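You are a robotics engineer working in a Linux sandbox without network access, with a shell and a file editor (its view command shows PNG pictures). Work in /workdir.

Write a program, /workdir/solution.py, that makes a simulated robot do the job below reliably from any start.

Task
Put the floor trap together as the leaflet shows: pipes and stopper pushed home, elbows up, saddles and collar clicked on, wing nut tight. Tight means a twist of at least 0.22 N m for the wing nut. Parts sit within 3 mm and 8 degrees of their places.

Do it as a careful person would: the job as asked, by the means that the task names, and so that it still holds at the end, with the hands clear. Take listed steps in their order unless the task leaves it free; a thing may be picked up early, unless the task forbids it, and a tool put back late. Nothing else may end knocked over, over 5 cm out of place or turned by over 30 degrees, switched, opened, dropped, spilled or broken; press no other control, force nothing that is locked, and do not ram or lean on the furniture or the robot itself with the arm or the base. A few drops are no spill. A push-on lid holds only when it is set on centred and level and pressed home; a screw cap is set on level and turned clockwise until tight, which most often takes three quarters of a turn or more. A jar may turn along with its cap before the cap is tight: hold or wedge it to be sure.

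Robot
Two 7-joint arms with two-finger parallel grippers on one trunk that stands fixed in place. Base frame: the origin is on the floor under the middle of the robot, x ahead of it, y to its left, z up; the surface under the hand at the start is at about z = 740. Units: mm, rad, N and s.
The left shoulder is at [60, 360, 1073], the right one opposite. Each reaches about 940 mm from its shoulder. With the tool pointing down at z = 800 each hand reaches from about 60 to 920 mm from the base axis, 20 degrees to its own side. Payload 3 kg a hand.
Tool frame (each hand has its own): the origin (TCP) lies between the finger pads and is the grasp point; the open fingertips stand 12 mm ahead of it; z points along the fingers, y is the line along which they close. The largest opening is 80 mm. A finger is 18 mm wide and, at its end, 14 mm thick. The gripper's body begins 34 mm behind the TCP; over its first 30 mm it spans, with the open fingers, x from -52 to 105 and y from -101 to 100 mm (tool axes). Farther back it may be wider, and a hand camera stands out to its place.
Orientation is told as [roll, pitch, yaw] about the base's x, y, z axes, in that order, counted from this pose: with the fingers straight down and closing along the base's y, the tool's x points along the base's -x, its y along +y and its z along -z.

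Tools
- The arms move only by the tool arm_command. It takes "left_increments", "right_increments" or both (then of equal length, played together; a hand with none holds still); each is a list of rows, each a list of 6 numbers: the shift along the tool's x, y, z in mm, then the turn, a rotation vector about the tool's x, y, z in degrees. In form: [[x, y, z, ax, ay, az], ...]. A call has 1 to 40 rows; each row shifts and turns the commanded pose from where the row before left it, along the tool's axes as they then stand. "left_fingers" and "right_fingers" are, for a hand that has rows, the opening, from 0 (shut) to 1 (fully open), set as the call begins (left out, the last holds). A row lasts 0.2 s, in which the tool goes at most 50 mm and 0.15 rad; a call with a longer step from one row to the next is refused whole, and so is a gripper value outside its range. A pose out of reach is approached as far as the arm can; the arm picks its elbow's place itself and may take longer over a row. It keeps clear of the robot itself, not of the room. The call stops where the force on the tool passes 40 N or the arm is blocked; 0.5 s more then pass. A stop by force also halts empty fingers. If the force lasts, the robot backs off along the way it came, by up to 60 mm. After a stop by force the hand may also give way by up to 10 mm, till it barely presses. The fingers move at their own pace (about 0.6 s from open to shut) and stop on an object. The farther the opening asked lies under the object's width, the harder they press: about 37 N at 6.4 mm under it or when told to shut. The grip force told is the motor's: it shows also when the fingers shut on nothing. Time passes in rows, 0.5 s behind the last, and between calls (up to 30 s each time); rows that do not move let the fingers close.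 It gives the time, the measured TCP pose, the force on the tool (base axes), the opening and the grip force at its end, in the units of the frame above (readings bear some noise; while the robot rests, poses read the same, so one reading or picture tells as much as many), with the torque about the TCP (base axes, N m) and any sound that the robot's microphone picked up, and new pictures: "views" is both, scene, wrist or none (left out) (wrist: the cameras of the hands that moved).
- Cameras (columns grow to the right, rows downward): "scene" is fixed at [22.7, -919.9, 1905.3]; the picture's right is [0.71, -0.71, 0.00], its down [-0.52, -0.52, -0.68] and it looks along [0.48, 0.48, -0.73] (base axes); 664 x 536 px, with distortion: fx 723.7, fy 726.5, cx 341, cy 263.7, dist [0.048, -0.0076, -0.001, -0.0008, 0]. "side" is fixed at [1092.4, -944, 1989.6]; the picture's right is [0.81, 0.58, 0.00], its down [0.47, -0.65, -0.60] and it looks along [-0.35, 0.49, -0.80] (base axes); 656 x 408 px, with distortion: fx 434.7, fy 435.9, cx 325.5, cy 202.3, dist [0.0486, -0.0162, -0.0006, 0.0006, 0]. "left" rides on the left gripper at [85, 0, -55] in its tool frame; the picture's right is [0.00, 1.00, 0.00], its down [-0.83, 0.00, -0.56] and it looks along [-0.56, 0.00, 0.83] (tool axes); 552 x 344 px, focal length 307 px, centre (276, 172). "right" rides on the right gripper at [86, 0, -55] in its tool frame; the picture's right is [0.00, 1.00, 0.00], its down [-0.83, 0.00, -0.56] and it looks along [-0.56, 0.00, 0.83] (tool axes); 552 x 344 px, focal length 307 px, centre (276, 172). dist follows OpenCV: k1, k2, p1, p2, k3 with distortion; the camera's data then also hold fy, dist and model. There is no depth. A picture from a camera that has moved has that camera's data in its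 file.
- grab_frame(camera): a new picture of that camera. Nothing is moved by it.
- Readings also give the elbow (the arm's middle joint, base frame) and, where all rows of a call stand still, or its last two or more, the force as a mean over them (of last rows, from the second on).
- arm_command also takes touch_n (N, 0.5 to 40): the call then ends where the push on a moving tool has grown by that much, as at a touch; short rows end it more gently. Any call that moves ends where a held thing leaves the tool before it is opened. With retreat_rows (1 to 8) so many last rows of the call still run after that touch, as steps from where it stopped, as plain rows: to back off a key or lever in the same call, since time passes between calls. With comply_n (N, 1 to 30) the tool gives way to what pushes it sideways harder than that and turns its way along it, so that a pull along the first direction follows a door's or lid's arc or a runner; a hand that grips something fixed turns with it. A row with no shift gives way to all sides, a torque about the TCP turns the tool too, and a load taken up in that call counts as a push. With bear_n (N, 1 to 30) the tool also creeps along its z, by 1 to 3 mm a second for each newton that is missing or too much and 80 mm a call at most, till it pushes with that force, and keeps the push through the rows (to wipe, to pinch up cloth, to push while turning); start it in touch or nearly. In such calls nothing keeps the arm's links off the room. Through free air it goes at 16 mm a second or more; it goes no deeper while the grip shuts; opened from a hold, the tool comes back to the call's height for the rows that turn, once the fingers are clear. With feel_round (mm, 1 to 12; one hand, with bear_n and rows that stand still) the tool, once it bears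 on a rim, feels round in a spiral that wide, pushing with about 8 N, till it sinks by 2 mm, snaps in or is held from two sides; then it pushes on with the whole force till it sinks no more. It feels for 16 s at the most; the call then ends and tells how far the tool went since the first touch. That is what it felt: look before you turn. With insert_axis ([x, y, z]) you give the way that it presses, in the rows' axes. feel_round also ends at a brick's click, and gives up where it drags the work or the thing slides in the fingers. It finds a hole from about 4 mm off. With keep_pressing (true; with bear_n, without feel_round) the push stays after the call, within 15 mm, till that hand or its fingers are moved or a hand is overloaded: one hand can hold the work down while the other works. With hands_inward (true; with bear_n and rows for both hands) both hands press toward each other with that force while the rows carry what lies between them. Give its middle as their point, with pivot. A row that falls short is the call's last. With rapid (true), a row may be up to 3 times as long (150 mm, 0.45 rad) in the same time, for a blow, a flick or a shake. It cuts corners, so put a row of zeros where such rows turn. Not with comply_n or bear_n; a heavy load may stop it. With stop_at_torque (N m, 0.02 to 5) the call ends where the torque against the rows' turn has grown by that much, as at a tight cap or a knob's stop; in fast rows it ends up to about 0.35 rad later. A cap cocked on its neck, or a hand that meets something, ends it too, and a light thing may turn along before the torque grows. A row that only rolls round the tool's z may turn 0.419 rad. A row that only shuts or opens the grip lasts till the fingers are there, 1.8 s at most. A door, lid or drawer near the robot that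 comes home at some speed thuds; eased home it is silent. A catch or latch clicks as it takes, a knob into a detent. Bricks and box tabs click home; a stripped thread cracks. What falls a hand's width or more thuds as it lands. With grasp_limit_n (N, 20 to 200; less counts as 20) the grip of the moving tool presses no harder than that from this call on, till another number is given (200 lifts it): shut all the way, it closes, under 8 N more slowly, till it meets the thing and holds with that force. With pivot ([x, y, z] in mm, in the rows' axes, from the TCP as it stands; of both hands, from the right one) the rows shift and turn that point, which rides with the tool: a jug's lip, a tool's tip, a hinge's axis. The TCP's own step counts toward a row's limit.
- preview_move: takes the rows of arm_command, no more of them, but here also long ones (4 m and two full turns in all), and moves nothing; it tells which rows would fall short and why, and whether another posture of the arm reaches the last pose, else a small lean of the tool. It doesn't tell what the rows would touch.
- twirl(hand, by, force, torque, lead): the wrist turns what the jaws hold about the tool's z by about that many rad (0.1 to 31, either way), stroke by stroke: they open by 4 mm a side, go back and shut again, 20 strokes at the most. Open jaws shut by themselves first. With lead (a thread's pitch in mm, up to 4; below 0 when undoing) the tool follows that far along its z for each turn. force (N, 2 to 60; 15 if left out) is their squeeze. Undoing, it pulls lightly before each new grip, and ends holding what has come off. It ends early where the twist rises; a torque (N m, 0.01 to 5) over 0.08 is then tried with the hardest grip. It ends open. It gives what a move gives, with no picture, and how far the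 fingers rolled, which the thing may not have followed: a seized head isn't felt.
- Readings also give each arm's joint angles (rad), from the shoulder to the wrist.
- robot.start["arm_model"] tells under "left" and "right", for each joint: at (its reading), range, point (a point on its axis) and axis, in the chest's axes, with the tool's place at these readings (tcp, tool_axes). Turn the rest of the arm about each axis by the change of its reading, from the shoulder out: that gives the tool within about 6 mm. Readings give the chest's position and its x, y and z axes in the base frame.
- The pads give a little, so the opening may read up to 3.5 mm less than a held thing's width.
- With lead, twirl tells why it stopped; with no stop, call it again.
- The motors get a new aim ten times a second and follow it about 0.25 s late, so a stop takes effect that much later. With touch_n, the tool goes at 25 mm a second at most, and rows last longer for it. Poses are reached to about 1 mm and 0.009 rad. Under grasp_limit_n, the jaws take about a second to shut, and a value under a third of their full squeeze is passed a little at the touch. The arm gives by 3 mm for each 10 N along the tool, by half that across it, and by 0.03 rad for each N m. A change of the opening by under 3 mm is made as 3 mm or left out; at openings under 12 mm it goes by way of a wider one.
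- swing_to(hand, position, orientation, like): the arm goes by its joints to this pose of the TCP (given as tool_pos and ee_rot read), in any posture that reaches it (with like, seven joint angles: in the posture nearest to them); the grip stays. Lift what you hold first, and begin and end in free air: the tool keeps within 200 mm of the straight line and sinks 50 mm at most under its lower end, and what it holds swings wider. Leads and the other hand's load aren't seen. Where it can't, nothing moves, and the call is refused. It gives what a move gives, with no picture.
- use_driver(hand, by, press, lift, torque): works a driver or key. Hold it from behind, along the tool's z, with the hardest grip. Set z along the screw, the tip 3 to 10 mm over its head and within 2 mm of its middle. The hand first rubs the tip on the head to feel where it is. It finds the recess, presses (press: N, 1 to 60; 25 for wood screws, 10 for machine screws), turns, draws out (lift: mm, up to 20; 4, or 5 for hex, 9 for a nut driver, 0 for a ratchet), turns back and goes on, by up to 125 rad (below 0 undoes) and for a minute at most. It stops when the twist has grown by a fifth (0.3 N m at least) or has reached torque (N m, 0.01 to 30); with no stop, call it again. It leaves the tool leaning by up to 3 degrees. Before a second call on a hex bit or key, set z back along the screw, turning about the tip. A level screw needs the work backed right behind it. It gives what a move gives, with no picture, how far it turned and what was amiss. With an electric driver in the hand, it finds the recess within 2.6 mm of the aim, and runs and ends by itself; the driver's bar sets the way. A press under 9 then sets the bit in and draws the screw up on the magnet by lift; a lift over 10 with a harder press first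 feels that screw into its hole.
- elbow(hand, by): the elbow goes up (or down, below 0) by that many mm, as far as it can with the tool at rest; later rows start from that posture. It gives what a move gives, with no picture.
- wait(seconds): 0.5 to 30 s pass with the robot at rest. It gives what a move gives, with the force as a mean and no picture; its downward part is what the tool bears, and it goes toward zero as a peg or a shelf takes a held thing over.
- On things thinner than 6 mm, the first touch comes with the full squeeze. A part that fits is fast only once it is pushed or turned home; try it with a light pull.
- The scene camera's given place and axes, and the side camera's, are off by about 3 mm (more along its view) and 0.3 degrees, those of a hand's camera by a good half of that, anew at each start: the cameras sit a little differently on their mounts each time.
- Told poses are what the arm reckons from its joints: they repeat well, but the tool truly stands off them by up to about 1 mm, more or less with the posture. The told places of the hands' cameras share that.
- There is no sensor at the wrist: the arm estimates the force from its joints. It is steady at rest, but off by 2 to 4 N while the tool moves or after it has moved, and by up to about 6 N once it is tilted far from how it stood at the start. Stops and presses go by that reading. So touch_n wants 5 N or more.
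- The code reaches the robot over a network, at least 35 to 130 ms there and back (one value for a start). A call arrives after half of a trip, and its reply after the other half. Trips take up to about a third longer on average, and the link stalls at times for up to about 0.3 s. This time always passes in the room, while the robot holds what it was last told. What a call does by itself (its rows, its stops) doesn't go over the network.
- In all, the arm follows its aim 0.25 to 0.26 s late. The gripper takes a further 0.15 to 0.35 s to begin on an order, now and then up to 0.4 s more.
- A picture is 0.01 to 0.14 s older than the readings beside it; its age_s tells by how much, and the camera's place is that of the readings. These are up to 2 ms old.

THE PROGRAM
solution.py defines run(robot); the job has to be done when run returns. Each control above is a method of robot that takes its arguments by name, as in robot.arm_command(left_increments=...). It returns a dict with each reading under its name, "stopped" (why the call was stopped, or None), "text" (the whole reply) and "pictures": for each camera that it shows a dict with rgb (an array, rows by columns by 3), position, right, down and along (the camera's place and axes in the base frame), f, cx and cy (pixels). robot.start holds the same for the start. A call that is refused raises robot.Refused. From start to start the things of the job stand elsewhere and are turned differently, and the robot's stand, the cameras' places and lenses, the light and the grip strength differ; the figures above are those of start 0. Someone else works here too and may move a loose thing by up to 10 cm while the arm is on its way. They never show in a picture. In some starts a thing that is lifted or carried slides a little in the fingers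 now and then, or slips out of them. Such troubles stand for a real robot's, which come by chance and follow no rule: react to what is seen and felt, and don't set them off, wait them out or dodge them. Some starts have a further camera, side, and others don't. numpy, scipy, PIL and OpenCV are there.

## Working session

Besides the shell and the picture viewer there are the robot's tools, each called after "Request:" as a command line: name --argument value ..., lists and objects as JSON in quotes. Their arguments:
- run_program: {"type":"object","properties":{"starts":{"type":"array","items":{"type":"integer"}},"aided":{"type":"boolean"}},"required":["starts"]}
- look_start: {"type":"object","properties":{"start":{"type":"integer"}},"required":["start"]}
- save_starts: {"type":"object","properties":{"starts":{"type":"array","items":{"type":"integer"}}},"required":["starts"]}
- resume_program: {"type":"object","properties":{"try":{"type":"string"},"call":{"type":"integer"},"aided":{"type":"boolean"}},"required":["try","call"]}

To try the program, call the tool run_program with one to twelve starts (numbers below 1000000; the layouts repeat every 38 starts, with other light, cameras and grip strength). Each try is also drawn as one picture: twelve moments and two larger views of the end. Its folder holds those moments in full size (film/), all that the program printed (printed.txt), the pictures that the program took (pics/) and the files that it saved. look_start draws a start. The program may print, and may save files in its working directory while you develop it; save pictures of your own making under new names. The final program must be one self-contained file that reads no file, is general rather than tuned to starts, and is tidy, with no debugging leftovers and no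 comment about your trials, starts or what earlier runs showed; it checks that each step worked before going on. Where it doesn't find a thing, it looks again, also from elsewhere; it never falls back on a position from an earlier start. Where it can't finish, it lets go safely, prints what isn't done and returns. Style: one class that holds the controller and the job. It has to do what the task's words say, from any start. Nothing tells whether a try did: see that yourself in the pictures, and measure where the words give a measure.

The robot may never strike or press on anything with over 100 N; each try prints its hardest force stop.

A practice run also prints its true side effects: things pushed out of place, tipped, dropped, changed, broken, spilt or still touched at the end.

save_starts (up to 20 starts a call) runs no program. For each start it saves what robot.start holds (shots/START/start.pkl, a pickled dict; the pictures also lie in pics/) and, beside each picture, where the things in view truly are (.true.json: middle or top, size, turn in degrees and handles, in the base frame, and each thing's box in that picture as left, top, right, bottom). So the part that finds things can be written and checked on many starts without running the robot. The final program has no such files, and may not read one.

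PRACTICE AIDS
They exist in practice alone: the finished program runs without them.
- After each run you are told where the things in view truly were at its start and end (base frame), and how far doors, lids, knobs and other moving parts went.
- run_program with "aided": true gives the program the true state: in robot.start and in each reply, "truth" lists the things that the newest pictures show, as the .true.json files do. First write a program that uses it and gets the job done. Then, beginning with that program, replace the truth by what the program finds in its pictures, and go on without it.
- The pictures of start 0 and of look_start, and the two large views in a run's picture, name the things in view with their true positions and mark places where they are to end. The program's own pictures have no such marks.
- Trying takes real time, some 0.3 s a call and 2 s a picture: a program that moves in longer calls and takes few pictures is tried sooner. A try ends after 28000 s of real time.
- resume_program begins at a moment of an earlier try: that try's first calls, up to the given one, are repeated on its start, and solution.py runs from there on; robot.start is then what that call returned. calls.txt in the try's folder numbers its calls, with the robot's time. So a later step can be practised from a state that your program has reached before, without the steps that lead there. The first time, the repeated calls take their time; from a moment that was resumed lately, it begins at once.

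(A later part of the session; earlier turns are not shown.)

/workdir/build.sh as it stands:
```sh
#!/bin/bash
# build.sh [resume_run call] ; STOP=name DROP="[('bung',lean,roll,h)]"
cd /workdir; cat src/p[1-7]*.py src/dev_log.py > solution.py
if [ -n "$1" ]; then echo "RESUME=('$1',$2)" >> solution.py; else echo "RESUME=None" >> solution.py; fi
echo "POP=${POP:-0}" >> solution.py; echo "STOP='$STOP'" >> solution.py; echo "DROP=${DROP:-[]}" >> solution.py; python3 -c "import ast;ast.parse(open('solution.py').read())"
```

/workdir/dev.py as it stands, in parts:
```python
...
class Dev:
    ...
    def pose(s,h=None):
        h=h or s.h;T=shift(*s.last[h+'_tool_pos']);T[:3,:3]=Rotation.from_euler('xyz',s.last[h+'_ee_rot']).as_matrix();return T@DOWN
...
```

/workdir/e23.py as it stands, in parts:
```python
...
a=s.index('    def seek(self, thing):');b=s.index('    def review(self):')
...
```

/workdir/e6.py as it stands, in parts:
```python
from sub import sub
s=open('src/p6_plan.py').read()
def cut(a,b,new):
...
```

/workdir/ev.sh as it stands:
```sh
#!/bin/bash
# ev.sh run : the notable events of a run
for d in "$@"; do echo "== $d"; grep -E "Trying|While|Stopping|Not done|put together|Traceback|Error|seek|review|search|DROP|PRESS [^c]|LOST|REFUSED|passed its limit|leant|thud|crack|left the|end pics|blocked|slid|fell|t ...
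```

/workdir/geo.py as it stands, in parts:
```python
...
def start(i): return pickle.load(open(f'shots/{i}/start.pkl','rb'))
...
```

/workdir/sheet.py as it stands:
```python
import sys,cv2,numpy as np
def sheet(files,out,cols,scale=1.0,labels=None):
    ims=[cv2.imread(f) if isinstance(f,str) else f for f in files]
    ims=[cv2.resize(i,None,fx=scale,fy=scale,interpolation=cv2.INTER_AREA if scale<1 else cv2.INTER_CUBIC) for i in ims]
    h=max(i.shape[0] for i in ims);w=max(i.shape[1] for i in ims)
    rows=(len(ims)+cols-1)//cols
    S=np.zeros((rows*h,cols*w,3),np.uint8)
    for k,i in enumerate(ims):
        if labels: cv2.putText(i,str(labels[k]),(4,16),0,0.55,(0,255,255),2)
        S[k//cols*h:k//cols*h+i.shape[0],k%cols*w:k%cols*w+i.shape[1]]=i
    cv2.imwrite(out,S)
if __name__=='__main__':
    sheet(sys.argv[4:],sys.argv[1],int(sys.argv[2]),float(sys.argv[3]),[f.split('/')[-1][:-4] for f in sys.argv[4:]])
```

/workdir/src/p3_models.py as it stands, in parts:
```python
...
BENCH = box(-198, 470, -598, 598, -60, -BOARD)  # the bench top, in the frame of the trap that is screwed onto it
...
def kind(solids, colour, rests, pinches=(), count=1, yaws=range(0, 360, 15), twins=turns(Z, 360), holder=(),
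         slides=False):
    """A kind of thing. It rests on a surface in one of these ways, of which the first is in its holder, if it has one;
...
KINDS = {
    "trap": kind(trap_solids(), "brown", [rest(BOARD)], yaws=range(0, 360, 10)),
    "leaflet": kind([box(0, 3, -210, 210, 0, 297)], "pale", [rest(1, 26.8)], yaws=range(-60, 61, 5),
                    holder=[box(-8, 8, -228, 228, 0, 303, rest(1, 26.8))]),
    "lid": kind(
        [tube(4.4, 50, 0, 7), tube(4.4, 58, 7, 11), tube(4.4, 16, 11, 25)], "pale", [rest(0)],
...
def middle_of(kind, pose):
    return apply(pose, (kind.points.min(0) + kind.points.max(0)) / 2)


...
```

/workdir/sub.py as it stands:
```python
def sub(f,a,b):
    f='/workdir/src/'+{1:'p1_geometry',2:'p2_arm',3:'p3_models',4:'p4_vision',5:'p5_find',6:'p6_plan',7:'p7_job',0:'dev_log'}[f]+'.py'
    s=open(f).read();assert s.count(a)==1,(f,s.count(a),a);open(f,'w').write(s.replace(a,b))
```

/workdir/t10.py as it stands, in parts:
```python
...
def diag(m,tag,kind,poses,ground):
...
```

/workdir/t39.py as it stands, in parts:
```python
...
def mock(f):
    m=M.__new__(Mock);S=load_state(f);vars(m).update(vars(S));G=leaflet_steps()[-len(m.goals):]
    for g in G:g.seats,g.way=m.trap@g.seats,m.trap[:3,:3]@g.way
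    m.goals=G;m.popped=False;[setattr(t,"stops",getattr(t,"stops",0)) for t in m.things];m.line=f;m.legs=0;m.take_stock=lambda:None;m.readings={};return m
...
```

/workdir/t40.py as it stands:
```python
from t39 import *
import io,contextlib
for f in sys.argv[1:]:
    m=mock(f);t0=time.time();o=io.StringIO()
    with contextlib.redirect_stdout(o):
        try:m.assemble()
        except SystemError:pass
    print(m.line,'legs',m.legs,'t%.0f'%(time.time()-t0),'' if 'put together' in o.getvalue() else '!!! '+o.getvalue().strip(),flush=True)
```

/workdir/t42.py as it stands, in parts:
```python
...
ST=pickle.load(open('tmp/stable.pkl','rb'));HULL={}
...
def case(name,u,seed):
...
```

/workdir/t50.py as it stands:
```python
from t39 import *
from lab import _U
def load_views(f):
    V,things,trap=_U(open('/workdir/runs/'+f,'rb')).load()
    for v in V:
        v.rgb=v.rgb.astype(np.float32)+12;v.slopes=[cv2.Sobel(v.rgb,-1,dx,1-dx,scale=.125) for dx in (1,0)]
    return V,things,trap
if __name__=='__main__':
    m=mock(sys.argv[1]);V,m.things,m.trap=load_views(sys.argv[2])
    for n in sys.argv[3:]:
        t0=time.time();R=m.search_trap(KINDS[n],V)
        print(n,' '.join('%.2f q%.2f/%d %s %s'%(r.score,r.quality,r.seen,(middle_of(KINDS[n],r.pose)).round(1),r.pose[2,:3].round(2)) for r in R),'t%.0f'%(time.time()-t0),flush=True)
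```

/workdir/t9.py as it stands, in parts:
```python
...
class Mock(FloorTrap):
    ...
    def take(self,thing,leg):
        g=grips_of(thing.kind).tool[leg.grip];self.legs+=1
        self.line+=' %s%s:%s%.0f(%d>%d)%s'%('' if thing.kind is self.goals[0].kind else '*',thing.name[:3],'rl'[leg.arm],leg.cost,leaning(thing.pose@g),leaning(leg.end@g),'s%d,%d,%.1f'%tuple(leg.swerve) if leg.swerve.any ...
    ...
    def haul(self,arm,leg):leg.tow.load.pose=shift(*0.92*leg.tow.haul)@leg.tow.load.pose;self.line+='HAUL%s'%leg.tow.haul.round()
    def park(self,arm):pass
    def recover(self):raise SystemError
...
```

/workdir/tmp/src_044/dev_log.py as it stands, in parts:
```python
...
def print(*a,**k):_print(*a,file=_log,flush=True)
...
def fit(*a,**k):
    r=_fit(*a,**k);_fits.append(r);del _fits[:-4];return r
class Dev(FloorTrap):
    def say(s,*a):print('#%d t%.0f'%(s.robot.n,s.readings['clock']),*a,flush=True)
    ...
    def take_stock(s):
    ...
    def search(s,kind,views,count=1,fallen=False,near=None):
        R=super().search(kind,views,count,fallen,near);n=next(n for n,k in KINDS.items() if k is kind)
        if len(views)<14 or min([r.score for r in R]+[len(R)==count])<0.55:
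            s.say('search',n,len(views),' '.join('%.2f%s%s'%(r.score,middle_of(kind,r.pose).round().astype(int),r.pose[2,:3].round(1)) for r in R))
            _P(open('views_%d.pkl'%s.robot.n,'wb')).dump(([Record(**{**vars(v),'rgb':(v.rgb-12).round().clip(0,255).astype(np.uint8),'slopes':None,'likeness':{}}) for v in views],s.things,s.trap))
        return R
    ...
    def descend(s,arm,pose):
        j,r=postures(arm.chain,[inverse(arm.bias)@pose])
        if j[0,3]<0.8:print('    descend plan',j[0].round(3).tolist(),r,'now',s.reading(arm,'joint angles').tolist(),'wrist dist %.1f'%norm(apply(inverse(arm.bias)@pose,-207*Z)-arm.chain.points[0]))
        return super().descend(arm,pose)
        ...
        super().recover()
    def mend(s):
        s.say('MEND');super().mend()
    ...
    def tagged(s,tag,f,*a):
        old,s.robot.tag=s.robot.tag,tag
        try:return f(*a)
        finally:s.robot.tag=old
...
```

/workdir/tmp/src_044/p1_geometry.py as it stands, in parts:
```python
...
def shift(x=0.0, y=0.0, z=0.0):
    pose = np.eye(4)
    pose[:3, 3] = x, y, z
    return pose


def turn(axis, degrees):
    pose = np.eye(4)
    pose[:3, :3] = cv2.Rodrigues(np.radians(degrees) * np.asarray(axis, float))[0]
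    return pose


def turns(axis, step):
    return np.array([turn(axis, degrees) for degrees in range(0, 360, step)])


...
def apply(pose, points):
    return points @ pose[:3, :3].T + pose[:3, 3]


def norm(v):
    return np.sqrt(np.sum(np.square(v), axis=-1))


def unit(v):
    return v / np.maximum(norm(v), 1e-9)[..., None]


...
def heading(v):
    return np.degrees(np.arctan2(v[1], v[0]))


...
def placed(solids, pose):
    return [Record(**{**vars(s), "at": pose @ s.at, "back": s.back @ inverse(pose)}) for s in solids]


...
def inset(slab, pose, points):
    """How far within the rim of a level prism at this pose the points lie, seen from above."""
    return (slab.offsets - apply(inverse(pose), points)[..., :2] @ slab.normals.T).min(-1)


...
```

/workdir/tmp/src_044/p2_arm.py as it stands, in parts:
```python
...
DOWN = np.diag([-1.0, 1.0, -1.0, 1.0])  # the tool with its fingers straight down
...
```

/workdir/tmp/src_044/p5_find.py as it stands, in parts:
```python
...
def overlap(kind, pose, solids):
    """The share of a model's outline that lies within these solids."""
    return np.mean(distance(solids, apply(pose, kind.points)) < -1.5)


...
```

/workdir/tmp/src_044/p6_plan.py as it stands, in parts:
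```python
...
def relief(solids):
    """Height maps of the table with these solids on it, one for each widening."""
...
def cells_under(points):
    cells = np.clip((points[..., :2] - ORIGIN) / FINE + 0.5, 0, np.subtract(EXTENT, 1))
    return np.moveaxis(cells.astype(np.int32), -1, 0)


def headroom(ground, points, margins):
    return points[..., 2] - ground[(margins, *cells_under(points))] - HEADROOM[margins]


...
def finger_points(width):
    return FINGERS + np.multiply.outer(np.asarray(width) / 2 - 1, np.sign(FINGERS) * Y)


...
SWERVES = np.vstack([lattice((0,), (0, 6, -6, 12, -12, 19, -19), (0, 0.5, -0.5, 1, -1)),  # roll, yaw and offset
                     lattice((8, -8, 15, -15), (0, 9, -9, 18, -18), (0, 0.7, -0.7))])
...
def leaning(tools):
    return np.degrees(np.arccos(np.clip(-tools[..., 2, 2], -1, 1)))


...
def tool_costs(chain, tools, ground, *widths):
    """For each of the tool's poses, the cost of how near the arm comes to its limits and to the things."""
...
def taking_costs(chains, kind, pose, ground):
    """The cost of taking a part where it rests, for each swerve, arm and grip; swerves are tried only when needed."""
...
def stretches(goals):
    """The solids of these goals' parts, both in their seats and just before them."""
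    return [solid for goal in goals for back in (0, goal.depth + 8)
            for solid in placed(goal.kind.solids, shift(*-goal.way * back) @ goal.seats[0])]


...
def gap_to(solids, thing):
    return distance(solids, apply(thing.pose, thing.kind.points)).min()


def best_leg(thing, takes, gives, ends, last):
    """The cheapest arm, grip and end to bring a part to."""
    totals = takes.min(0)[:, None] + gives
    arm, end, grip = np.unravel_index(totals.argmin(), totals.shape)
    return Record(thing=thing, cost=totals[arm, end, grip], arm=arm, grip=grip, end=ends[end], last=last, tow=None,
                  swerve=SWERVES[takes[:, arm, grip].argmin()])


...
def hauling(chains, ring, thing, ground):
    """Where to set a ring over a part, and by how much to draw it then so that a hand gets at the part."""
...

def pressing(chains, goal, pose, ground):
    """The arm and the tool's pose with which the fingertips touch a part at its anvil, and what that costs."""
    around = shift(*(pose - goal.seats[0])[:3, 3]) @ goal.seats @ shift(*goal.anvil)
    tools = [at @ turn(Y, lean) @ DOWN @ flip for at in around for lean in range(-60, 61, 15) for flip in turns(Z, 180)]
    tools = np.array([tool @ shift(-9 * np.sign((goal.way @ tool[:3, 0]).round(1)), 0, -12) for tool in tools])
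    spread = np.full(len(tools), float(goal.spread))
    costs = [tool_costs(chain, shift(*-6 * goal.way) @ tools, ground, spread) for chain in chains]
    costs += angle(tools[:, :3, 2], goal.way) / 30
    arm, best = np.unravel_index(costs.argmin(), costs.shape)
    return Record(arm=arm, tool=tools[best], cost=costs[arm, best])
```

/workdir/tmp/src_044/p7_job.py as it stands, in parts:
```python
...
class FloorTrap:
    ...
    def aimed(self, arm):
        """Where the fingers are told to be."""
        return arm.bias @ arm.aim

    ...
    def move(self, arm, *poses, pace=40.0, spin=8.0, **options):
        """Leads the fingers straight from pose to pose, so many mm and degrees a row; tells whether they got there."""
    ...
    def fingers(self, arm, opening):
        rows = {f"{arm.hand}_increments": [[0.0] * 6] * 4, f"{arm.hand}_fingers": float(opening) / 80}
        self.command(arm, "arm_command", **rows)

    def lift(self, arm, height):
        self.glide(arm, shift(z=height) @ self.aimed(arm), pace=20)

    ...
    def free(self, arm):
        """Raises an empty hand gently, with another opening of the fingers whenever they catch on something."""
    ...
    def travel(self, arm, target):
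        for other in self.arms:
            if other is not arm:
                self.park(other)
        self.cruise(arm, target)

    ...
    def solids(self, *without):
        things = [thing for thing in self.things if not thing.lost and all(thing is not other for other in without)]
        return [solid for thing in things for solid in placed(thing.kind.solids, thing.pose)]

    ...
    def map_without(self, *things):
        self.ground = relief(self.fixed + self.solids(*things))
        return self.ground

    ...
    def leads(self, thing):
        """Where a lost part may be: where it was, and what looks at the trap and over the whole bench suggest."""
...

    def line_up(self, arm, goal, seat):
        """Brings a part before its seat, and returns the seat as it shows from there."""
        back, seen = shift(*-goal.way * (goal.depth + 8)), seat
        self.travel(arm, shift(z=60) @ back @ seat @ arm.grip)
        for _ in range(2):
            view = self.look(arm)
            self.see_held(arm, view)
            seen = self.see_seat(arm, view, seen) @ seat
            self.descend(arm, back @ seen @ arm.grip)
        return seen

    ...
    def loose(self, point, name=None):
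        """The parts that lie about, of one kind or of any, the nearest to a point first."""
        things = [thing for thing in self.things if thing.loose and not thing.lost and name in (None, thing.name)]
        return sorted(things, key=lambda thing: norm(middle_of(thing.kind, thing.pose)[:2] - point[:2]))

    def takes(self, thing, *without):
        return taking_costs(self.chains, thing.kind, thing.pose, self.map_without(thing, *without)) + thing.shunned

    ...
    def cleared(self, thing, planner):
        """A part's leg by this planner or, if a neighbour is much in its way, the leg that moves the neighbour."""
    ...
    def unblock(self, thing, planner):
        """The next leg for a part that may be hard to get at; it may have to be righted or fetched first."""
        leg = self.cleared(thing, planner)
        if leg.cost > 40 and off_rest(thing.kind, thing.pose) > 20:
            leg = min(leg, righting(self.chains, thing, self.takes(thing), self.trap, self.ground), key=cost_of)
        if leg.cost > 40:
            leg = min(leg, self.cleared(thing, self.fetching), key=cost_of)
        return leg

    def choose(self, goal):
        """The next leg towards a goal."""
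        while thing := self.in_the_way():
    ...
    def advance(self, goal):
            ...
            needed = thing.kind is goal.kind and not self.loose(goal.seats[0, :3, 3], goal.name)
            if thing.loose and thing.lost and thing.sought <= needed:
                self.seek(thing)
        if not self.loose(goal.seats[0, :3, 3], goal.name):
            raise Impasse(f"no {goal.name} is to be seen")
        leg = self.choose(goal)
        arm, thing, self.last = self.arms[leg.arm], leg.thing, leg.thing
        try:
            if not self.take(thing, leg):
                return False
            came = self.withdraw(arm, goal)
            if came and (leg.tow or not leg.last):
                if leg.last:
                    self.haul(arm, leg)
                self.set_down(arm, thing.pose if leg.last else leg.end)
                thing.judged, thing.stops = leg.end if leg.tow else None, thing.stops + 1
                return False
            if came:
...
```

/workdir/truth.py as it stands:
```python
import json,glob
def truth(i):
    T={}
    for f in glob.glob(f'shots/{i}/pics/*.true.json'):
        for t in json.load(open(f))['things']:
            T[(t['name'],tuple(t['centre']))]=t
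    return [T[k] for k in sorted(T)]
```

```bash
cd /workdir && cat lab.py | head -30; sed -n 1,167p src/p1*.py | grep -n "^def \|^[A-Z]" 
```

```text
import glob,pickle,time,sys
for _f in sorted(glob.glob('/workdir/src/p[1-7]*.py')): exec(compile(open(_f).read(),_f,'exec'))
from sheet import sheet
np.set_printoptions(precision=2,suppress=True,linewidth=200)
NAMES={'test bung':'bung','siphon baffle':'baffle','sealing lid':'lid','inlet branch':'branch','pipe saddle':'saddle','blanking stopper':'stopper','outlet pipe':'outlet','riser collar':'collar','wing nut':'nut','leaflet':'leaflet'}
STARTS=[0,1,10,12,17,21,24,28]
def survey(s):
    st,shots,things=pickle.load(open(f'/workdir/runs/014_start{s}/survey.pkl','rb'));V=[]
    for h,tag,tool,q,pic in shots:
        v=make_view(pic,tool,CAMERA,80);v.told=v.pose;v.hand=h;v.tag=tag;v.q=np.array(q);v.tool=tool;V.append(v)
    return st,V,things
def true_poses(t):
    """candidate model poses for a truth record"""
    n=NAMES[t['name']];k=KINDS[n];c=np.array(t['centre']);y=t['yaw']
    def at(yaw,r,off):
        R=turn(Z,yaw)@r;o=c-R[:3,:3]@np.array(off,float);return shift(o[0],o[1],TABLE)@R
    if n=='branch': return [at(y-90,k.rests[0],(-37,0,13.5))]
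    if n in('outlet','stopper'): return [at(y-90,k.rests[0],(0,0,0))]
    if n=='baffle': return [at(a,k.rests[0],(0,0,43)) for a in(0,180)]
    if n=='leaflet': return [at(y+90,k.rests[0],(0,0,148))]
    if n=='saddle': return [at(y+a,k.rests[int(c[2]>760)],(0,0,29)) for a in(0,180,90,-90)]
    return [at(y,k.rests[0],(0,0,0))]
def true_trap(things):
    b=[t for t in things if t['name']=='siphon baffle'][0];return shift(b['centre'][0]-87,b['centre'][1]+275,752)
def draw(v,models,scale=2,others=()):
    im=cv2.resize(np.clip(v.rgb-12,0,255).astype(np.uint8)[...,::-1],None,fx=scale,fy=scale,interpolation=cv2.INTER_CUBIC)
    for m in models:
        e=visible_edges(v,m,others)
        for p,w in zip(e.pixels,e.weights): cv2.circle(im,tuple(((p+.5)*scale*16-8).astype(int)),12,(0,255,0) if w>.5 else (255,128,0),-1,cv2.LINE_AA,4)
    return im
11:X, Y, Z = np.eye(3)
14:def shift(x=0.0, y=0.0, z=0.0):
20:def turn(axis, degrees):
26:def turns(axis, step):
30:def nudge(six):
35:def inverse(pose):
42:def difference(a, b):
48:def least_turned(poses, other):
53:def apply(pose, points):
57:def norm(v):
61:def unit(v):
65:def angle(a, b):
69:def heading(v):
73:def lattice(*axes):
79:def tube(inner, outer, low, high, at=np.eye(4)):
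83:def prism(corners, low, high, at=np.eye(4)):
92:def box(x0, x1, y0, y1, low, high, at=np.eye(4)):
96:def placed(solids, pose):
100:def distance(solids, points):
116:def inset(slab, pose, points):
121:def first_hit(solids, eye, rays, shrink=0.0):
144:def outline(solids, eye, spacing):
```

```bash
cd /workdir && export OMP_NUM_THREADS=1 && (nohup python3 t9.py > tmp/base38.txt 2>&1 &) ; sleep 8; cat > e25.py <<'EOF'
from sub import sub
sub(6,'''def pressing(chains, goal, pose, ground):''','''def shoving(chains, thing, trap, ground):
    """The leg on which the shut fingers push a part along the bench to where a hand gets at it."""
    points = apply(thing.pose, thing.kind.points)
    middle, low, high = points.mean(0), points[:, 2].min(), points[:, 2].max()
    around, best = np.maximum(ground, relief(placed(thing.kind.solids, thing.pose))), Record(cost=np.inf)
    leans = np.array([yaw @ turn(Y, lean) @ DOWN for yaw in turns(Z, 30) for lean in range(-45, 46, 15)])
    for length, way in product((110, 75, 40), turns(Z, 15)[:, :3, 0]):
        track = np.multiply.outer(np.linspace(8, length, 8), way)[:, None]
        if headroom(ground, points + track, 0).min() < -3 or inset(BENCH, trap, points + track[-1]).min() < 50:
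            continue
        tools = turn(Z, heading(way)) @ leans
        tips = np.array([apply(tool, finger_points(0)) for tool in tools])
        front = np.where(tips[..., 2] < tips[..., 2].min(1, keepdims=True) + high - low, tips @ way, -99).max(1)
        rear = ((points - middle) @ way)[np.abs((points - middle) @ np.cross(way, Z)) < 16].min()
        tools[:, :3, 3] = middle * (1, 1, 0) + np.outer(rear - front - 5, way)
        tips = tips + tools[:, None, :3, 3]
        tools[:, 2, 3] = 0.5 - headroom(ground, tips + (track - track[0])[:, None], 0).min((0, 2))
        tools[:, 2, 3] = np.maximum(tools[:, 2, 3], low + 1.5 - tips[..., 2].min(1))
        shut, low_enough = np.zeros(len(tools)), tools[:, 2, 3] + tips[..., 2].min(1) < (low + 2 * high) / 3
        costs = np.array([tool_costs(chain, tools, around, shut)
                          + tool_costs(chain, shift(*length * way) @ tools, ground, shut) for chain in chains])
        costs += np.where(low_enough, (leaning(tools) / 30) ** 2 + np.abs(tools[:, :3, 1] @ way) + length / 40, np.inf)
        arm, k = np.unravel_index(costs.argmin(), costs.shape)
        if costs[arm, k] < best.cost:
            end = shift(*(length - 5) * way) @ thing.pose
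            cost = costs[arm, k] + taking_costs(chains, thing.kind, end, ground).min()
            best = min(best, Record(thing=thing, cost=cost, arm=arm, end=end, start=tools[k], stroke=length * way),
                       key=cost_of)
    return best


def pressing(chains, goal, pose, ground):''')
sub(6,'''                  swerve=SWERVES[takes[:, arm, grip].argmin()])''','''                  stroke=None, swerve=SWERVES[takes[:, arm, grip].argmin()])''')
sub(7,'''    def line_up(self, arm, goal, seat):''','''    def shove(self, arm, leg):
        """Pushes a part that no hand gets at out into the open."""
        self.map_without()
        self.fingers(arm, 0)
        self.travel(arm, shift(z=60) @ leg.start)
        leg.thing.lost = True
        self.descend(arm, leg.start)
        self.move(arm, shift(*leg.stroke) @ leg.start, pace=4, touch_n=12)
        leg.thing.pose = leg.end
        self.move(arm, shift(*-5 * unit(leg.stroke)) @ self.aimed(arm))
        self.lift(arm, 80)

    def line_up(self, arm, goal, seat):''')
sub(7,'''        """The next leg for a part that may be hard to get at; it may have to be righted or fetched first."""''','''        """The next leg for a part that may be hard to get at; it may have to be righted, fetched or shoved first."""''')
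sub(7,'''            leg = min(leg, self.cleared(thing, self.fetching), key=cost_of)
        return leg
''','''            leg = min(leg, self.cleared(thing, self.fetching), key=cost_of)
        if not np.isfinite(leg.cost) and thing.kind is self.goals[0].kind:
            leg = shoving(self.chains, thing, self.trap, self.map_without(thing))
        return leg
''')
sub(7,'''        try:
            if not self.take(thing, leg):''','''        if leg.stroke is not None:
            self.shove(arm, leg)
            return False
        try:
            if not self.take(thing, leg):''')
sub(0,'''    def mend(s):''','''    def shove(s,arm,leg):
        s.say('SHOVE',leg.thing.name,arm.hand,'cost %.1f lean %.0f'%(leg.cost,leaning(leg.start)),leg.start[:3,3],leg.stroke);s.tagged('shove',super().shove,arm,leg)
    def mend(s):''')
s=open('t9.py').read()
s=s.replace("    def park(self,arm):pass","    def shove(self,arm,leg):leg.thing.pose=leg.end;self.line+=' SHOVE%s%.0f/%d%s'%('rl'[leg.arm],leg.cost,leaning(leg.start),leg.stroke.round().astype(int))\n    def park(self,arm):pass")
open('t9.py','w').write(s)
EOF
python3 e25.py; sed -i 's/Trying|While/SHOVE|Trying|While/' ev.sh; python3 t40.py 044_start119/state_359.pkl | cut -c1-400; timeout 500 python3 t42.py baffle 12 [0] v | cut -c1-200
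```

```text
044_start119/state_359.pkl SHOVEr6/29[  0 -40   0] bra:l11(7>53) bra:l14(16>10) bra:r1(3>0) sad:r18(5>5) sad:r14(26>64) sad:r1(10>10) sad:r22(36>36) sad:l14(26>64) sad:l1(10>10) sad:r13(15>75) sad:r1(10>10) bun:l3(24>24) bun:l1(0>0) bun:l1(0>0) col:r3(19>19) lid:r1(0>0) nut:r0(0>0) legs 17 t21 
    0 start122/state_136.pkl @[ 206 -140] IMPASSE
    1 start117/state_117.pkl @[  16 -100] IMPASSE
    2 start122/state_136.pkl @[ 145 -157] baf:r20(0>0) baf:r13(49>40)
    3 start121/state_262.pkl @[  66 -180] SHOVEr10/45[ 20 -35   0] baf:r19(0>0) baf:r13(49>40)
    4 start120/state_98.pkl @[ -12 -135] baf:r20(0>0) baf:l13(49>40)
    5 start120/state_98.pkl @[ -52 -100] baf:l20(0>0) baf:l13(49>40)
    6 start117/state_117.pkl @[   0 -366] *lid:r5(0>0) baf:r20(0>0) baf:r13(49>40)
    7 start123/state_98.pkl @[  62 -108] baf:r20(0>0) baf:l13(49>40)
    8 start120/state_98.pkl @[ 171 -161] IMPASSE
    9 start117/state_117.pkl @[  15 -144] baf:r20(0>0) baf:r13(49>40)
    10 start121/state_262.pkl @[ 17 -95] IMPASSE
    11 start113/state_116.pkl @[ 123 -255] IMPASSE
baffle [1. 0. 0.] 7/12 t41
```

```bash
cd /workdir && export OMP_NUM_THREADS=1 && cat > t53.py <<'EOF'
from t42 import *
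name,i=sys.argv[1],int(sys.argv[2]);ims=[]
for seed in eval(sys.argv[3]):
    m=case(name,ST[name][i][0],seed);th=m.th;ground=m.map_without(th);print(seed,m.line,m.trap[:2,3].round());diag(m,'  take',th.kind,th.pose[None],ground)
    pts=apply(th.pose,th.kind.points);free=[(l,int(heading(w))) for l,w in product((110,75,40),turns(Z,15)[:,:3,0]) if headroom(ground,pts+np.multiply.outer(np.linspace(8,l,8),w)[:,None],0).min()>=-3 and inset(BENCH,m.trap,pts+l*w).min()>=50]
    print('  free',free);s=shoving(m.chains,th,m.trap,ground);print('  shove',s.cost,'takes',m.takes(th).min())
    im=np.clip((m.map_without()[0]-738)*3,0,255).astype(np.uint8);a,b=cells_under(middle_of(th.kind,th.pose));im=np.pad(im,100)[a:a+200,b:b+200][::-1,::-1];ims.append(cv2.applyColorMap(im,cv2.COLORMAP_TURBO))
sheet(ims,'tmp/a.png',5,1.2,[str(s) for s in eval(sys.argv[3])])
EOF
python3 t53.py baffle 0 [0,1,8,10,11] | cut -c1-330
```

```text
0 044_start122/state_136.pkl @[ 206 -140] [645. -80.]
  take grips 460 own 122 body 15 fingers 2 both 0 | r ik 59 +hand 0 +arm 0 | l ik 0 +hand 0 +arm 0
  free [(110, 90), (110, -90), (75, 90), (75, -90), (40, 75), (40, 90), (40, 105), (40, -105), (40, -90), (40, -75)]
  shove inf takes inf
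1 044_start117/state_117.pkl @[  16 -100] [645. -80.]
  take grips 460 own 122 body 20 fingers 0 both 0 | r ik 82 +hand 0 +arm 0 | l ik 30 +hand 0 +arm 0
  free []
  shove inf takes inf
8 044_start120/state_98.pkl @[ 171 -161] [695.  20.]
  take grips 460 own 122 body 13 fingers 2 both 0 | r ik 27 +hand 0 +arm 0 | l ik 0 +hand 0 +arm 0
  free [(75, 105), (40, 90), (40, 105), (40, 119)]
  shove inf takes inf
10 044_start121/state_262.pkl @[ 17 -95] [695. -80.]
  take grips 460 own 122 body 25 fingers 0 both 0 | r ik 84 +hand 0 +arm 0 | l ik 25 +hand 0 +arm 0
  free []
  shove inf takes inf
11 044_start113/state_116.pkl @[ 123 -255] [695.  20.]
  take grips 460 own 122 body 32 fingers 0 both 0 | r ik 22 +hand 0 +arm 0 | l ik 0 +hand 0 +arm 0
  free [(110, 90), (75, 75), (75, 90), (40, 59), (40, 75), (40, 90), (40, 105)]
  shove inf takes inf
```

View /workdir/tmp/a.png

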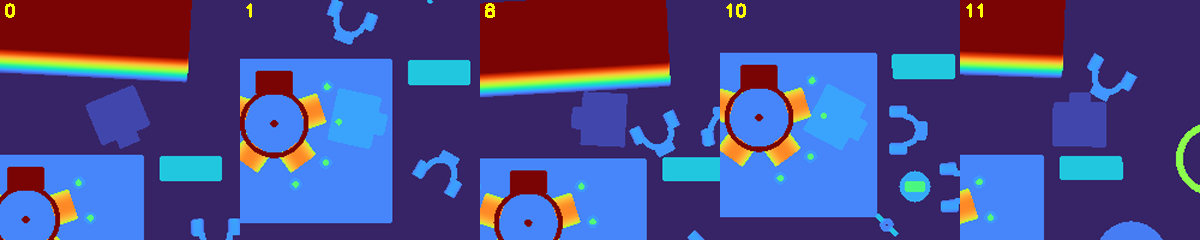

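```bash
cd /workdir && export OMP_NUM_THREADS=1 && (for a in "branch 25 [1]" "outlet 20 [0]" "nut 12 [0,1,2,4]" ; do timeout 1500 python3 t42.py $a; done > tmp/s1.txt 2>&1); cut -c1-190 tmp/s1.txt; wc -l tmp/base38.txt
```

```text
Still running in the background as job /tmp/bash_jobs.1000/7f95e2551107 (pid 12352).
```

```bash
cd /workdir && cut -c1-190 tmp/s1.txt; wc -l tmp/base38.txt
```

```text
branch [ 0. -1. -0.] 25/25 t63
    4 start120/state_139.pkl @[158 -11] IMPASSE
outlet [ 0.05  0.99 -0.16] 19/20 t18
    4 start121/state_863.pkl @[-16 -72] IMPASSE
nut [ 0.   -0.78 -0.63] 11/12 t218
    4 start121/state_863.pkl @[-21 -77] IMPASSE
nut [ 0. -0.  1.] 11/12 t19
    4 start121/state_863.pkl @[-27 -97] IMPASSE
nut [-0.33  0.94  0.  ] 11/12 t188
    4 start121/state_863.pkl @[-29 -84] IMPASSE
nut [0.11 0.99 0.  ] 11/12 t138
39 tmp/base38.txt
```

```bash
cd /workdir && export OMP_NUM_THREADS=1 && cat > e26.py <<'EOF'
from sub import sub
sub(7,'''        kind, found = thing.kind, Record(score=0)
        for guess in self.leads(thing):''','''        kind, found = thing.kind, Record(score=0)
        taken = placed(KINDS["trap"].solids, self.trap) + self.solids()
        for guess in self.leads(thing):''')
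sub(7,'''                found = max(found, *fits, key=lambda fit: fit.score)
''','''                fits = [fit for fit in fits if overlap(kind, fit.pose, taken) < 0.15]
                found = max([found, *fits], key=lambda fit: fit.score)
''')
sub(6,'''    merit, stops = fits.mean(1) + around / 50 - spots[:, 0] / 500, []
''','''    merit, stops = fits.mean(1) + around / 50 - spots[:, 0] / 500 + np.minimum(inset(BENCH, trap, spots), 130) / 100, []
''')
EOF
python3 e26.py; (nohup python3 t9.py > tmp/edge38.txt 2>&1 &) ; cat > t54.py <<'EOF'
from t50 import *
import re
# overlap of found poses in past runs with the trap and things
for f in sorted(glob.glob('runs/044_start120/state_*.pkl'))[-1:]:pass
V,things,trap=load_views('044_start120/views_851.pkl');m=mock('044_start120/state_529.pkl');m.things=things;m.trap=trap
R=m.search(KINDS['saddle'],V,1,True,np.array([657,100,770.]));taken=placed(KINDS["trap"].solids,m.trap)+m.solids()
for r in R:print(r.score,r.quality,r.seen,middle_of(KINDS['saddle'],r.pose),overlap(KINDS['saddle'],r.pose,taken))
EOF
python3 t54.py; ./build.sh 044_start119 359; STOP=saddle ./build.sh 044_start119 359
```

```text
0.4084333456555659 0.329239616280476 38.76666666666667 [680.92 -10.34 771.67] 0.0390625
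```

Request:
resume_program --try "runs/044_start119" --call 359

```text
start 119: the program ran to its end; ended at 1087 s after 147 calls; force stops 0; side effects: none; picture: runs/045_start119/film.png
truly, at the start (base frame, mm): test bung middle [630.0, 286.0, 756.0], turned 2.0 degrees; test bung middle [855.0, 180.0, 756.0], turned 41.0 degrees; test bung middle [759.0, 295.0, 756.0], turned 133.0 degrees; siphon baffle middle [781.0, -255.0, 787.0], turned -90.0 degrees; sealing lid middle [677.0, -461.0, 752.0], turned -77.0 degrees; inlet branch middle [547.0, 371.0, 777.0], turned 176.0 degrees; pipe saddle middle [642.0, -334.0, 748.0], turned -78.0 degrees; inlet branch middle [625.0, 398.0, 777.0], turned 174.0 degrees; pipe saddle middle [912.0, -301.0, 748.0], turned -119.0 degrees; inlet branch middle [728.0, 428.0, 777.0], turned -162.0 degrees; pipe saddle middle [847.0, -142.0, 748.0], turned -132.0 degrees; blanking stopper middle [868.0, 271.0, 763.0], turned -166.0 degrees; outlet pipe middle [818.0, 394.0, 772.0], turned -180.0 degrees; riser collar middle [854.0, -433.0, 759.0], turned -100.0 degrees; wing nut middle [576.0, -238.0, 750.0], turned -70.0 degrees
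truly, at the end (base frame, mm): test bung middle [630.0, 286.0, 756.0], turned 2.0 degrees; test bung middle [855.0, 180.0, 756.0], turned 41.0 degrees; test bung middle [759.0, 295.0, 756.0], turned 133.0 degrees; siphon baffle middle [719.0, 20.0, 830.0], turned 90.0 degrees; sealing lid middle [677.0, -461.0, 752.0], turned -77.0 degrees; inlet branch middle [598.0, -50.0, 791.0], turned -54.0 degrees; pipe saddle middle [642.0, -334.0, 748.0], turned -78.0 degrees; inlet branch middle [732.0, -94.0, 791.0], turned 18.0 degrees; pipe saddle middle [912.0, -301.0, 748.0], turned -119.0 degrees; inlet branch middle [732.0, 133.0, 791.0], turned 162.0 degrees; pipe saddle middle [847.0, -142.0, 748.0], turned -132.0 degrees; blanking stopper middle [630.0, 67.0, 777.0], turned -126.0 degrees; outlet pipe middle [804.0, 20.0, 814.0], turned 90.0 degrees; riser collar middle [854.0, -433.0, 759.0], turned -100.0 degrees; wing nut middle [576.0, -238.0, 750.0], turned -70.0 degrees
```

```bash
cd /workdir && cut -c1-160 runs/045_start119/log.txt
```

```text
#359 t719 SHOVE branch right cost 5.7 lean 30 [598.4  22.7 796.6] [ -0. -40.   0.]
   #360 shove r [ 380.  -500.3 1090. ] F[0 1 0] T-0.04 w0.0  
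   #361 shove l [ 380.4  500.7 1090. ] F[ 0  0 -2] T-0.06 w59.3  
   #362 shove l [ 378.9  499.2 1090.2] F[ 0  0 -1] T-0.06 w59.3  
   #363 shove l [ 378.9  499.3 1090.3] F[ 0  0 -1] T-0.06 w59.3  
   #364 shove r [600.5  21.9 892.1] F[0 1 2] T-0.14 w0.0  
   #365 shove r [598.3  21.9 890.4] F[0 1 0] T-0.05 w0.0  
   #366 shove r [598.2  22.2 856.8] F[-2  2  1] T-0.26 w0.0  
   #367 shove r [598.3  22.8 797.1] F[-1  2  1] T-0.08 w0.0  
   #368 shove r [598.4 -17.5 796.6] F[-1  1  3] T-0.16 w0.0  
   #369 shove r [598.5 -13.2 796.9] F[0 1 3] T-0.14 w0.0  
   #370 shove r [597.4 -12.9 876.6] F[-1  2  2] T-0.25 w0.0  
   grab keys ['stopped', 'text', 'taken', 'pictures']
#385 t771 search branch 4 0.98[620 -88 776][0. 1. 0.]
#385 t771 seek branch [620. -88. 776.] tilt 89
#385 t771 SHOVE branch right cost 5.5 lean 30 [599.3  -1.1 794.4] [ -0. -40.   0.]
   #386 shove r [ 717.9 -128.4  985. ] F[-1  0  1] T0.04 w0.0  
   #387 shove r [599.6  -0.2 894.4] F[-1  2  2] T-0.13 w0.0  
   #388 shove r [599.8  -1.5 895.3] F[-1  0  0] T-0.16 w0.0  
   #389 shove r [599.3  -1.5 854.7] F[-1  1  2] T-0.12 w0.0  
   #390 shove r [599.   -1.1 794.5] F[1 0 2] T0.06 w0.0  
   #391 shove r [599.5 -41.4 793.8] F[1 1 1] T-0.02 w0.0  
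   #392 shove r [599.9 -36.7 794. ] F[-1  1  2] T-0.11 w0.0  
   #393 shove r [598.9 -36.4 875.3] F[ 1 -1  1] T-0.09 w0.0  
#406 t836 search branch 4 1.01[ 624 -109  776][0. 1. 0.]
#406 t836 seek branch [ 624. -109.  776.] tilt 89
#406 t836 TAKE branch l [ 624. -109.  776.] cost 13.2 w40 lean 20>20 sw [0. 0. 0.] [583. 487. 764.]
   seen [0.4 0.3 0.1] q0.49 w 38.9
   held [-0.8  0.8  1.4  0.3  0.  -1.3] q 0.52/219 0.52/218
   #423 arm_command l [630.7 484.9 767.5] F[-1  0  0] T0.00 w38.9 row 10 (left): F changed by as much as was asked; the commanded pose now lies on the row's lin
#440 t929 search branch 4 1.05[618 499 763][-0.  1.  0.]
#440 t929 seek branch [618. 499. 763.] tilt 89
#440 t929 TAKE branch l [618. 499. 763.] cost 9.7 w47 lean 39>37 sw [0. 0. 0.] [643. 362. 769.]
   seen [-0.1 -0.  -0.2] q0.64 w 46.8
   held [ 0.1  0.3  1.6 -0.6 -0.  -1.3] q 0.57/295 0.64/291
   #456 arm_command l [635.4 365.1 814.7] F[ 0 -2  1] T0.13 w46.6 row 11 (left): F changed by as much as was asked; the commanded pose now lies on the row's lin
#473 t1018 search branch 4 0.99[649 402 777][ 0.1 -0.   1. ]
#473 t1018 seek branch [649. 402. 777.] tilt 0
#473 t1018 TAKE branch l [649. 402. 777.] cost 1.1 w47 lean 4>0 sw [0. 0. 0.] home
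   seen [-0.1  0.6  0. ] q0.63 w 47.3
   held [-1.1 -0.2  0.5  0.   0.  -0.3] q 0.69/115 0.73/116
   seat [ 0.1  0.1 -0.2] q0.56/198
   held [ 0.  0. -0. -0. -0.  0.] q 0.78/115 0.81/112
   seat [-0.2  0.3 -0.1] q0.48/197
   #491 enter l [565.1 -73.8 801.2] F[-2 -2 -3] T-0.09 w47.3  
   ahead 2.2 True
   #503 arm_command l [569.  -71.6 800.3] F[-15  -9  -1] T0.47 w47.3  heard: snap
   push True calls 12 F [-15.3  -8.8  -0.7] ahead -2.2
#506 t1087 end pics 26 cpu 86
```

```bash
cd /workdir && sleep 120; cat > t55.py <<'EOF'
import re,sys
import numpy as np
for f in sys.argv[1:]:
    L=[l for l in open(f) if ' legs ' in l];c=[float(x) for l in L for x in re.findall(r':[rl](\d+)\(',l)]
    print(f,len(L),'legs',len(c),'mean cost %.2f'%np.mean(c),'>25:',sum(x>25 for x in c),'>15:',sum(x>15 for x in c),'fail',[l[:2] for l in L if '!!!' in l],'haul',sum('HAUL' in l for l in L),'shove',sum('SHOVE' in l for l in L),'t',sum(int(re.search(r' t(\d+)',l[l.index(' legs '):])[1]) for l in L))
EOF
python3 t55.py tmp/base38.txt tmp/edge38.txt; pgrep -af t9.py
```

```text
tmp/base38.txt 38 legs 804 mean cost 4.53 >25: 0 >15: 43 fail ['30'] haul 1 shove 0 t 668
tmp/edge38.txt 38 legs 805 mean cost 4.56 >25: 0 >15: 44 fail ['30'] haul 1 shove 0 t 612
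```

```bash
cd /workdir && grep -A1 '!!!' tmp/edge38.txt | cut -c1-500; grep HAUL tmp/edge38.txt | cut -c1-500
```

```text
30 (695,-30) n16 baf:r1(7>10) out:l8(1>2) out:r3(19>26) sto:l8(19>19) sto:l3(19>19) bra:l6(3>3) bra:r1(3>0) bra:l2(3>0) bra:l1(3>0) sad:r17(3>3) sad:r14(26>64) sad:r1(10>10) sad:r12(21>69) sad:l1(10>10) legs 14 t15 !!! Stopping: no grip leads the saddle to its place.
Not done: saddle, bung, bung, bung, collar, lid, nut
 7 (694,-80) n16 *col:r11(0>0) *col:l7(30>30)HAUL[ 0. 80.  0.] *col:r10(0>0) *bun:l14(30>30) baf:r1(7>10) out:l6(1>2) out:r2(12>14) sto:l7(10>10) sto:l3(19>19) bra:l6(3>3) bra:r1(3>0) bra:l4(3>0) bra:l1(3>0) sad:r12(26>64) sad:r1(10>10) sad:r13(21>69) sad:l1(10>10) sad:r13(15>75) sad:r1(10>10) bun:r2(10>10) bun:l1(0>0) bun:l1(0>0) col:r3(19>20) lid:r1(0>0) nut:r0(0>0) legs 25 t41 
```

```bash
cd /workdir && export OMP_NUM_THREADS=1 && cat > e27.py <<'EOF'
from sub import sub
sub(7,'''        if not np.isfinite(leg.cost) and thing.kind is self.goals[0].kind:
            leg = shoving(self.chains, thing, self.trap, self.map_without(thing))
        return leg
''','''        if not np.isfinite(leg.cost):
            push = shoving(self.chains, thing, self.trap, self.map_without(thing))
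            leg = push if push.cost < self.takes(thing).min() else leg
        return leg
''')
EOF
python3 e27.py; python3 t9.py 30 7 | cut -c1-450; grep -E "TAKE|HAUL" runs/039_start106/log.txt | head -5 | cut -c1-150; python3 - <<'EOF'
from truth import truth
print([(t['centre'],t['yaw']) for t in truth(30) if 'saddle' in t['name']])
EOF
```

```text
30 (695,-30) n16 baf:r1(7>10) out:l8(1>2) out:r3(19>26) sto:l8(19>19) sto:l3(19>19) bra:l6(3>3) bra:r1(3>0) bra:l2(3>0) bra:l1(3>0) sad:r17(3>3) sad:r14(26>64) sad:r1(10>10) sad:r12(21>69) sad:l1(10>10) legs 14 t20 !!! Stopping: no grip leads the saddle to its place.
Not done: saddle, bung, bung, bung, collar, lid, nut
 7 (694,-80) n16 *col:r11(0>0) *col:l7(30>30)HAUL[ 0. 80.  0.] *col:r10(0>0) *bun:l14(30>30) baf:r1(7>10) out:l6(1>2) out:r2(12>14) sto:l7(10>10) sto:l3(19>19) bra:l6(3>3) bra:r1(3>0) bra:l4(3>0) bra:l1(3>0) sad:r12(26>64) sad:r1(10>10) sad:r13(21>69) sad:l1(10>10) sad:r13(15>75) sad:r1(10>10) bun:r2(10>10) bun:l1(0>0) bun:l1(0>0) col:r3(19>20) lid:r1(0>0) nut:r0(0>0) legs 25 t48 
#98 t199 TAKE collar r [ 865. -484.  759.] cost 3.2 w10 lean 10>10 sw [0. 0. 0.] home
#141 t319 TAKE baffle r [ 781. -305.  787.] cost 0.6 w32 lean 8>10 sw [0. 0. 0.] home
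#163 t393 TAKE outlet l [818. 345. 771.] cost 8.1 w50 lean 12>13 sw [0. 0. 0.] [ 600. -160.  779.]
#185 t438 TAKE outlet r [ 600. -160.  779.] cost 3.3 w50 lean 20>27 sw [0. 0. 0.] home
#215 t492 TAKE stopper l [881. 149. 763.] cost 7.9 w43 lean 20>20 sw [0. 0. 0.] [800. 220. 763.]
[([721.0, -533.0, 748.0], 154.0), ([866.0, -292.0, 748.0], 8.0), ([883.0, -109.0, 748.0], -53.0)]
```

```bash
cd /workdir && export OMP_NUM_THREADS=1 && cat > t56.py <<'EOF'
from t10 import *
m=Mock(Record(start=st));m.s=30;m.take_stock()
th=min((t for t in m.things if t.name=='saddle'),key=lambda t:norm(t.pose[:2,3]-(883,-109)));col=m.loose(m.trap[:3,3],'collar')[0]
ground=m.map_without(th);diag(m,'take',th.kind,th.pose[None],ground);print(m.takes(th).min())
print('haul',hauling(m.chains,col.kind,th,m.map_without(col,th)).cost)
pts=apply(th.pose,th.kind.points);free=[(l,int(heading(w))) for l,w in product((110,75,40),turns(Z,15)[:,:3,0]) if headroom(ground,pts+np.multiply.outer(np.linspace(8,l,8),w)[:,None],0).min()>=-3 and inset(BENCH,m.trap,pts+l*w).min()>=50]
print('  free',free);print([(l,h,round(taking_costs(m.chains,th.kind,turn(Z,h)@shift(l)@turn(Z,-h)@th.pose,ground).min(),1)) for l,h in free[::2]])
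im=np.clip((m.map_without()[0]-738)*3,0,255).astype(np.uint8);a,b=cells_under(middle_of(th.kind,th.pose));im=np.pad(im,150)[a:a+250,b:b+300][::-1,::-1];cv2.imwrite('tmp/a.png',cv2.resize(cv2.applyColorMap(im,cv2.COLORMAP_TURBO),None,fx=2,fy=2))
EOF
python3 t56.py
```

```text
take grips 950 own 348 body 17 fingers 142 both 15 | r ik 6 +hand 0 +arm 0 | l ik 0 +hand 0 +arm 0
inf
haul inf
  free [(110, 90), (110, 105), (110, -105), (110, -90), (75, 90), (75, 105), (75, -105), (75, -90), (40, 75), (40, 90), (40, 105), (40, 119), (40, 135), (40, -135), (40, -120), (40, -105), (40, -90), (40, -75)]
[(110, 90, np.float64(inf)), (110, -105, np.float64(5.4)), (75, 90, np.float64(inf)), (75, -105, np.float64(4.4)), (40, 75, np.float64(inf)), (40, 105, np.float64(inf)), (40, 135, np.float64(inf)), (40, -120, np.float64(2.3)), (40, -90, np.float64(7.5))]
```

View /workdir/tmp/a.png

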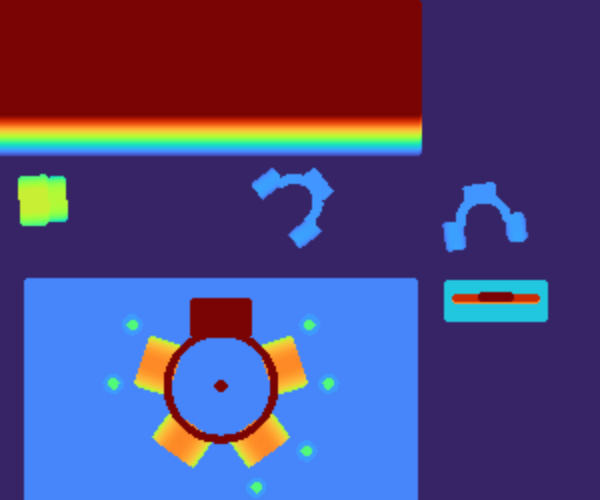

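```bash
cd /workdir && export OMP_NUM_THREADS=1 && cat >> t56.py <<'EOF'
import inspect
src=open('src/p6_plan.py').read();src=src[src.index('def shoving'):src.index('def pressing')]
for a,b in (('turns(Z, 30) for lean in range(-45, 46, 15)','turns(Z, 30) for lean in range(-60, 61, 15)'),('turns(Z, 30) for lean in range(-45, 46, 15)','turns(Z, 15) for lean in range(-60, 61, 10)'),
   ('[yaw @ turn(Y, lean) @ DOWN for yaw in turns(Z, 30) for lean in range(-45, 46, 15)]','[yaw @ turn(Y, lean) @ DOWN @ r for yaw in turns(Z, 30) for lean in range(0, 61, 15) for r in turns(Z,45)]')):
    exec(src.replace(a,b));t0=time.time();s=shoving(m.chains,th,m.trap,ground);print(s.cost,getattr(s,'stroke',None),leaning(s.start) if np.isfinite(s.cost) else '',time.time()-t0)
EOF
python3 t56.py | tail -3
```

```text
inf None  0.5857689380645752
inf None  0.9606797695159912
inf None  1.0815279483795166
```

```bash
cd /workdir && export OMP_NUM_THREADS=1 && cat > e28.py <<'EOF'
from sub import sub
sub(7,'''        for thing in [thing for thing in things if gap_to(stretches([goal]), thing) < 8] or things:
''','''        blocking = [[part for part in things if gap_to(stretches(goals), part) < 8] for goals in ([goal], self.goals)]
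        for thing in blocking[0] or blocking[1] or things:
''')
EOF
python3 e28.py; (python3 t9.py 10 11 12 13 14 15 > tmp/m1.txt &  python3 t9.py 16 17 18 19 20 21 > tmp/m2.txt; wait); cat tmp/m1.txt tmp/m2.txt > tmp/m.txt; python3 t55.py tmp/m.txt; python3 t40.py 044_start119/state_288.pkl | cut -c1-200; ./build.sh; rm -rf tmp/src_046; cp -r src tmp/src_046
```

```text
tmp/m.txt 12 legs 253 mean cost 4.38 >25: 0 >15: 12 fail [] haul 0 shove 0 t 214
044_start119/state_288.pkl SHOVEr6/29[  0 -40   0] bra:l11(7>53) bra:l14(16>10) bra:r1(3>0) bra:l1(3>0) bra:l1(3>0) sad:r18(5>5) sad:r14(26>64) sad:r1(10>10) sad:r22(36>36) sad:l14(26>64) sad:l1(10>10
```

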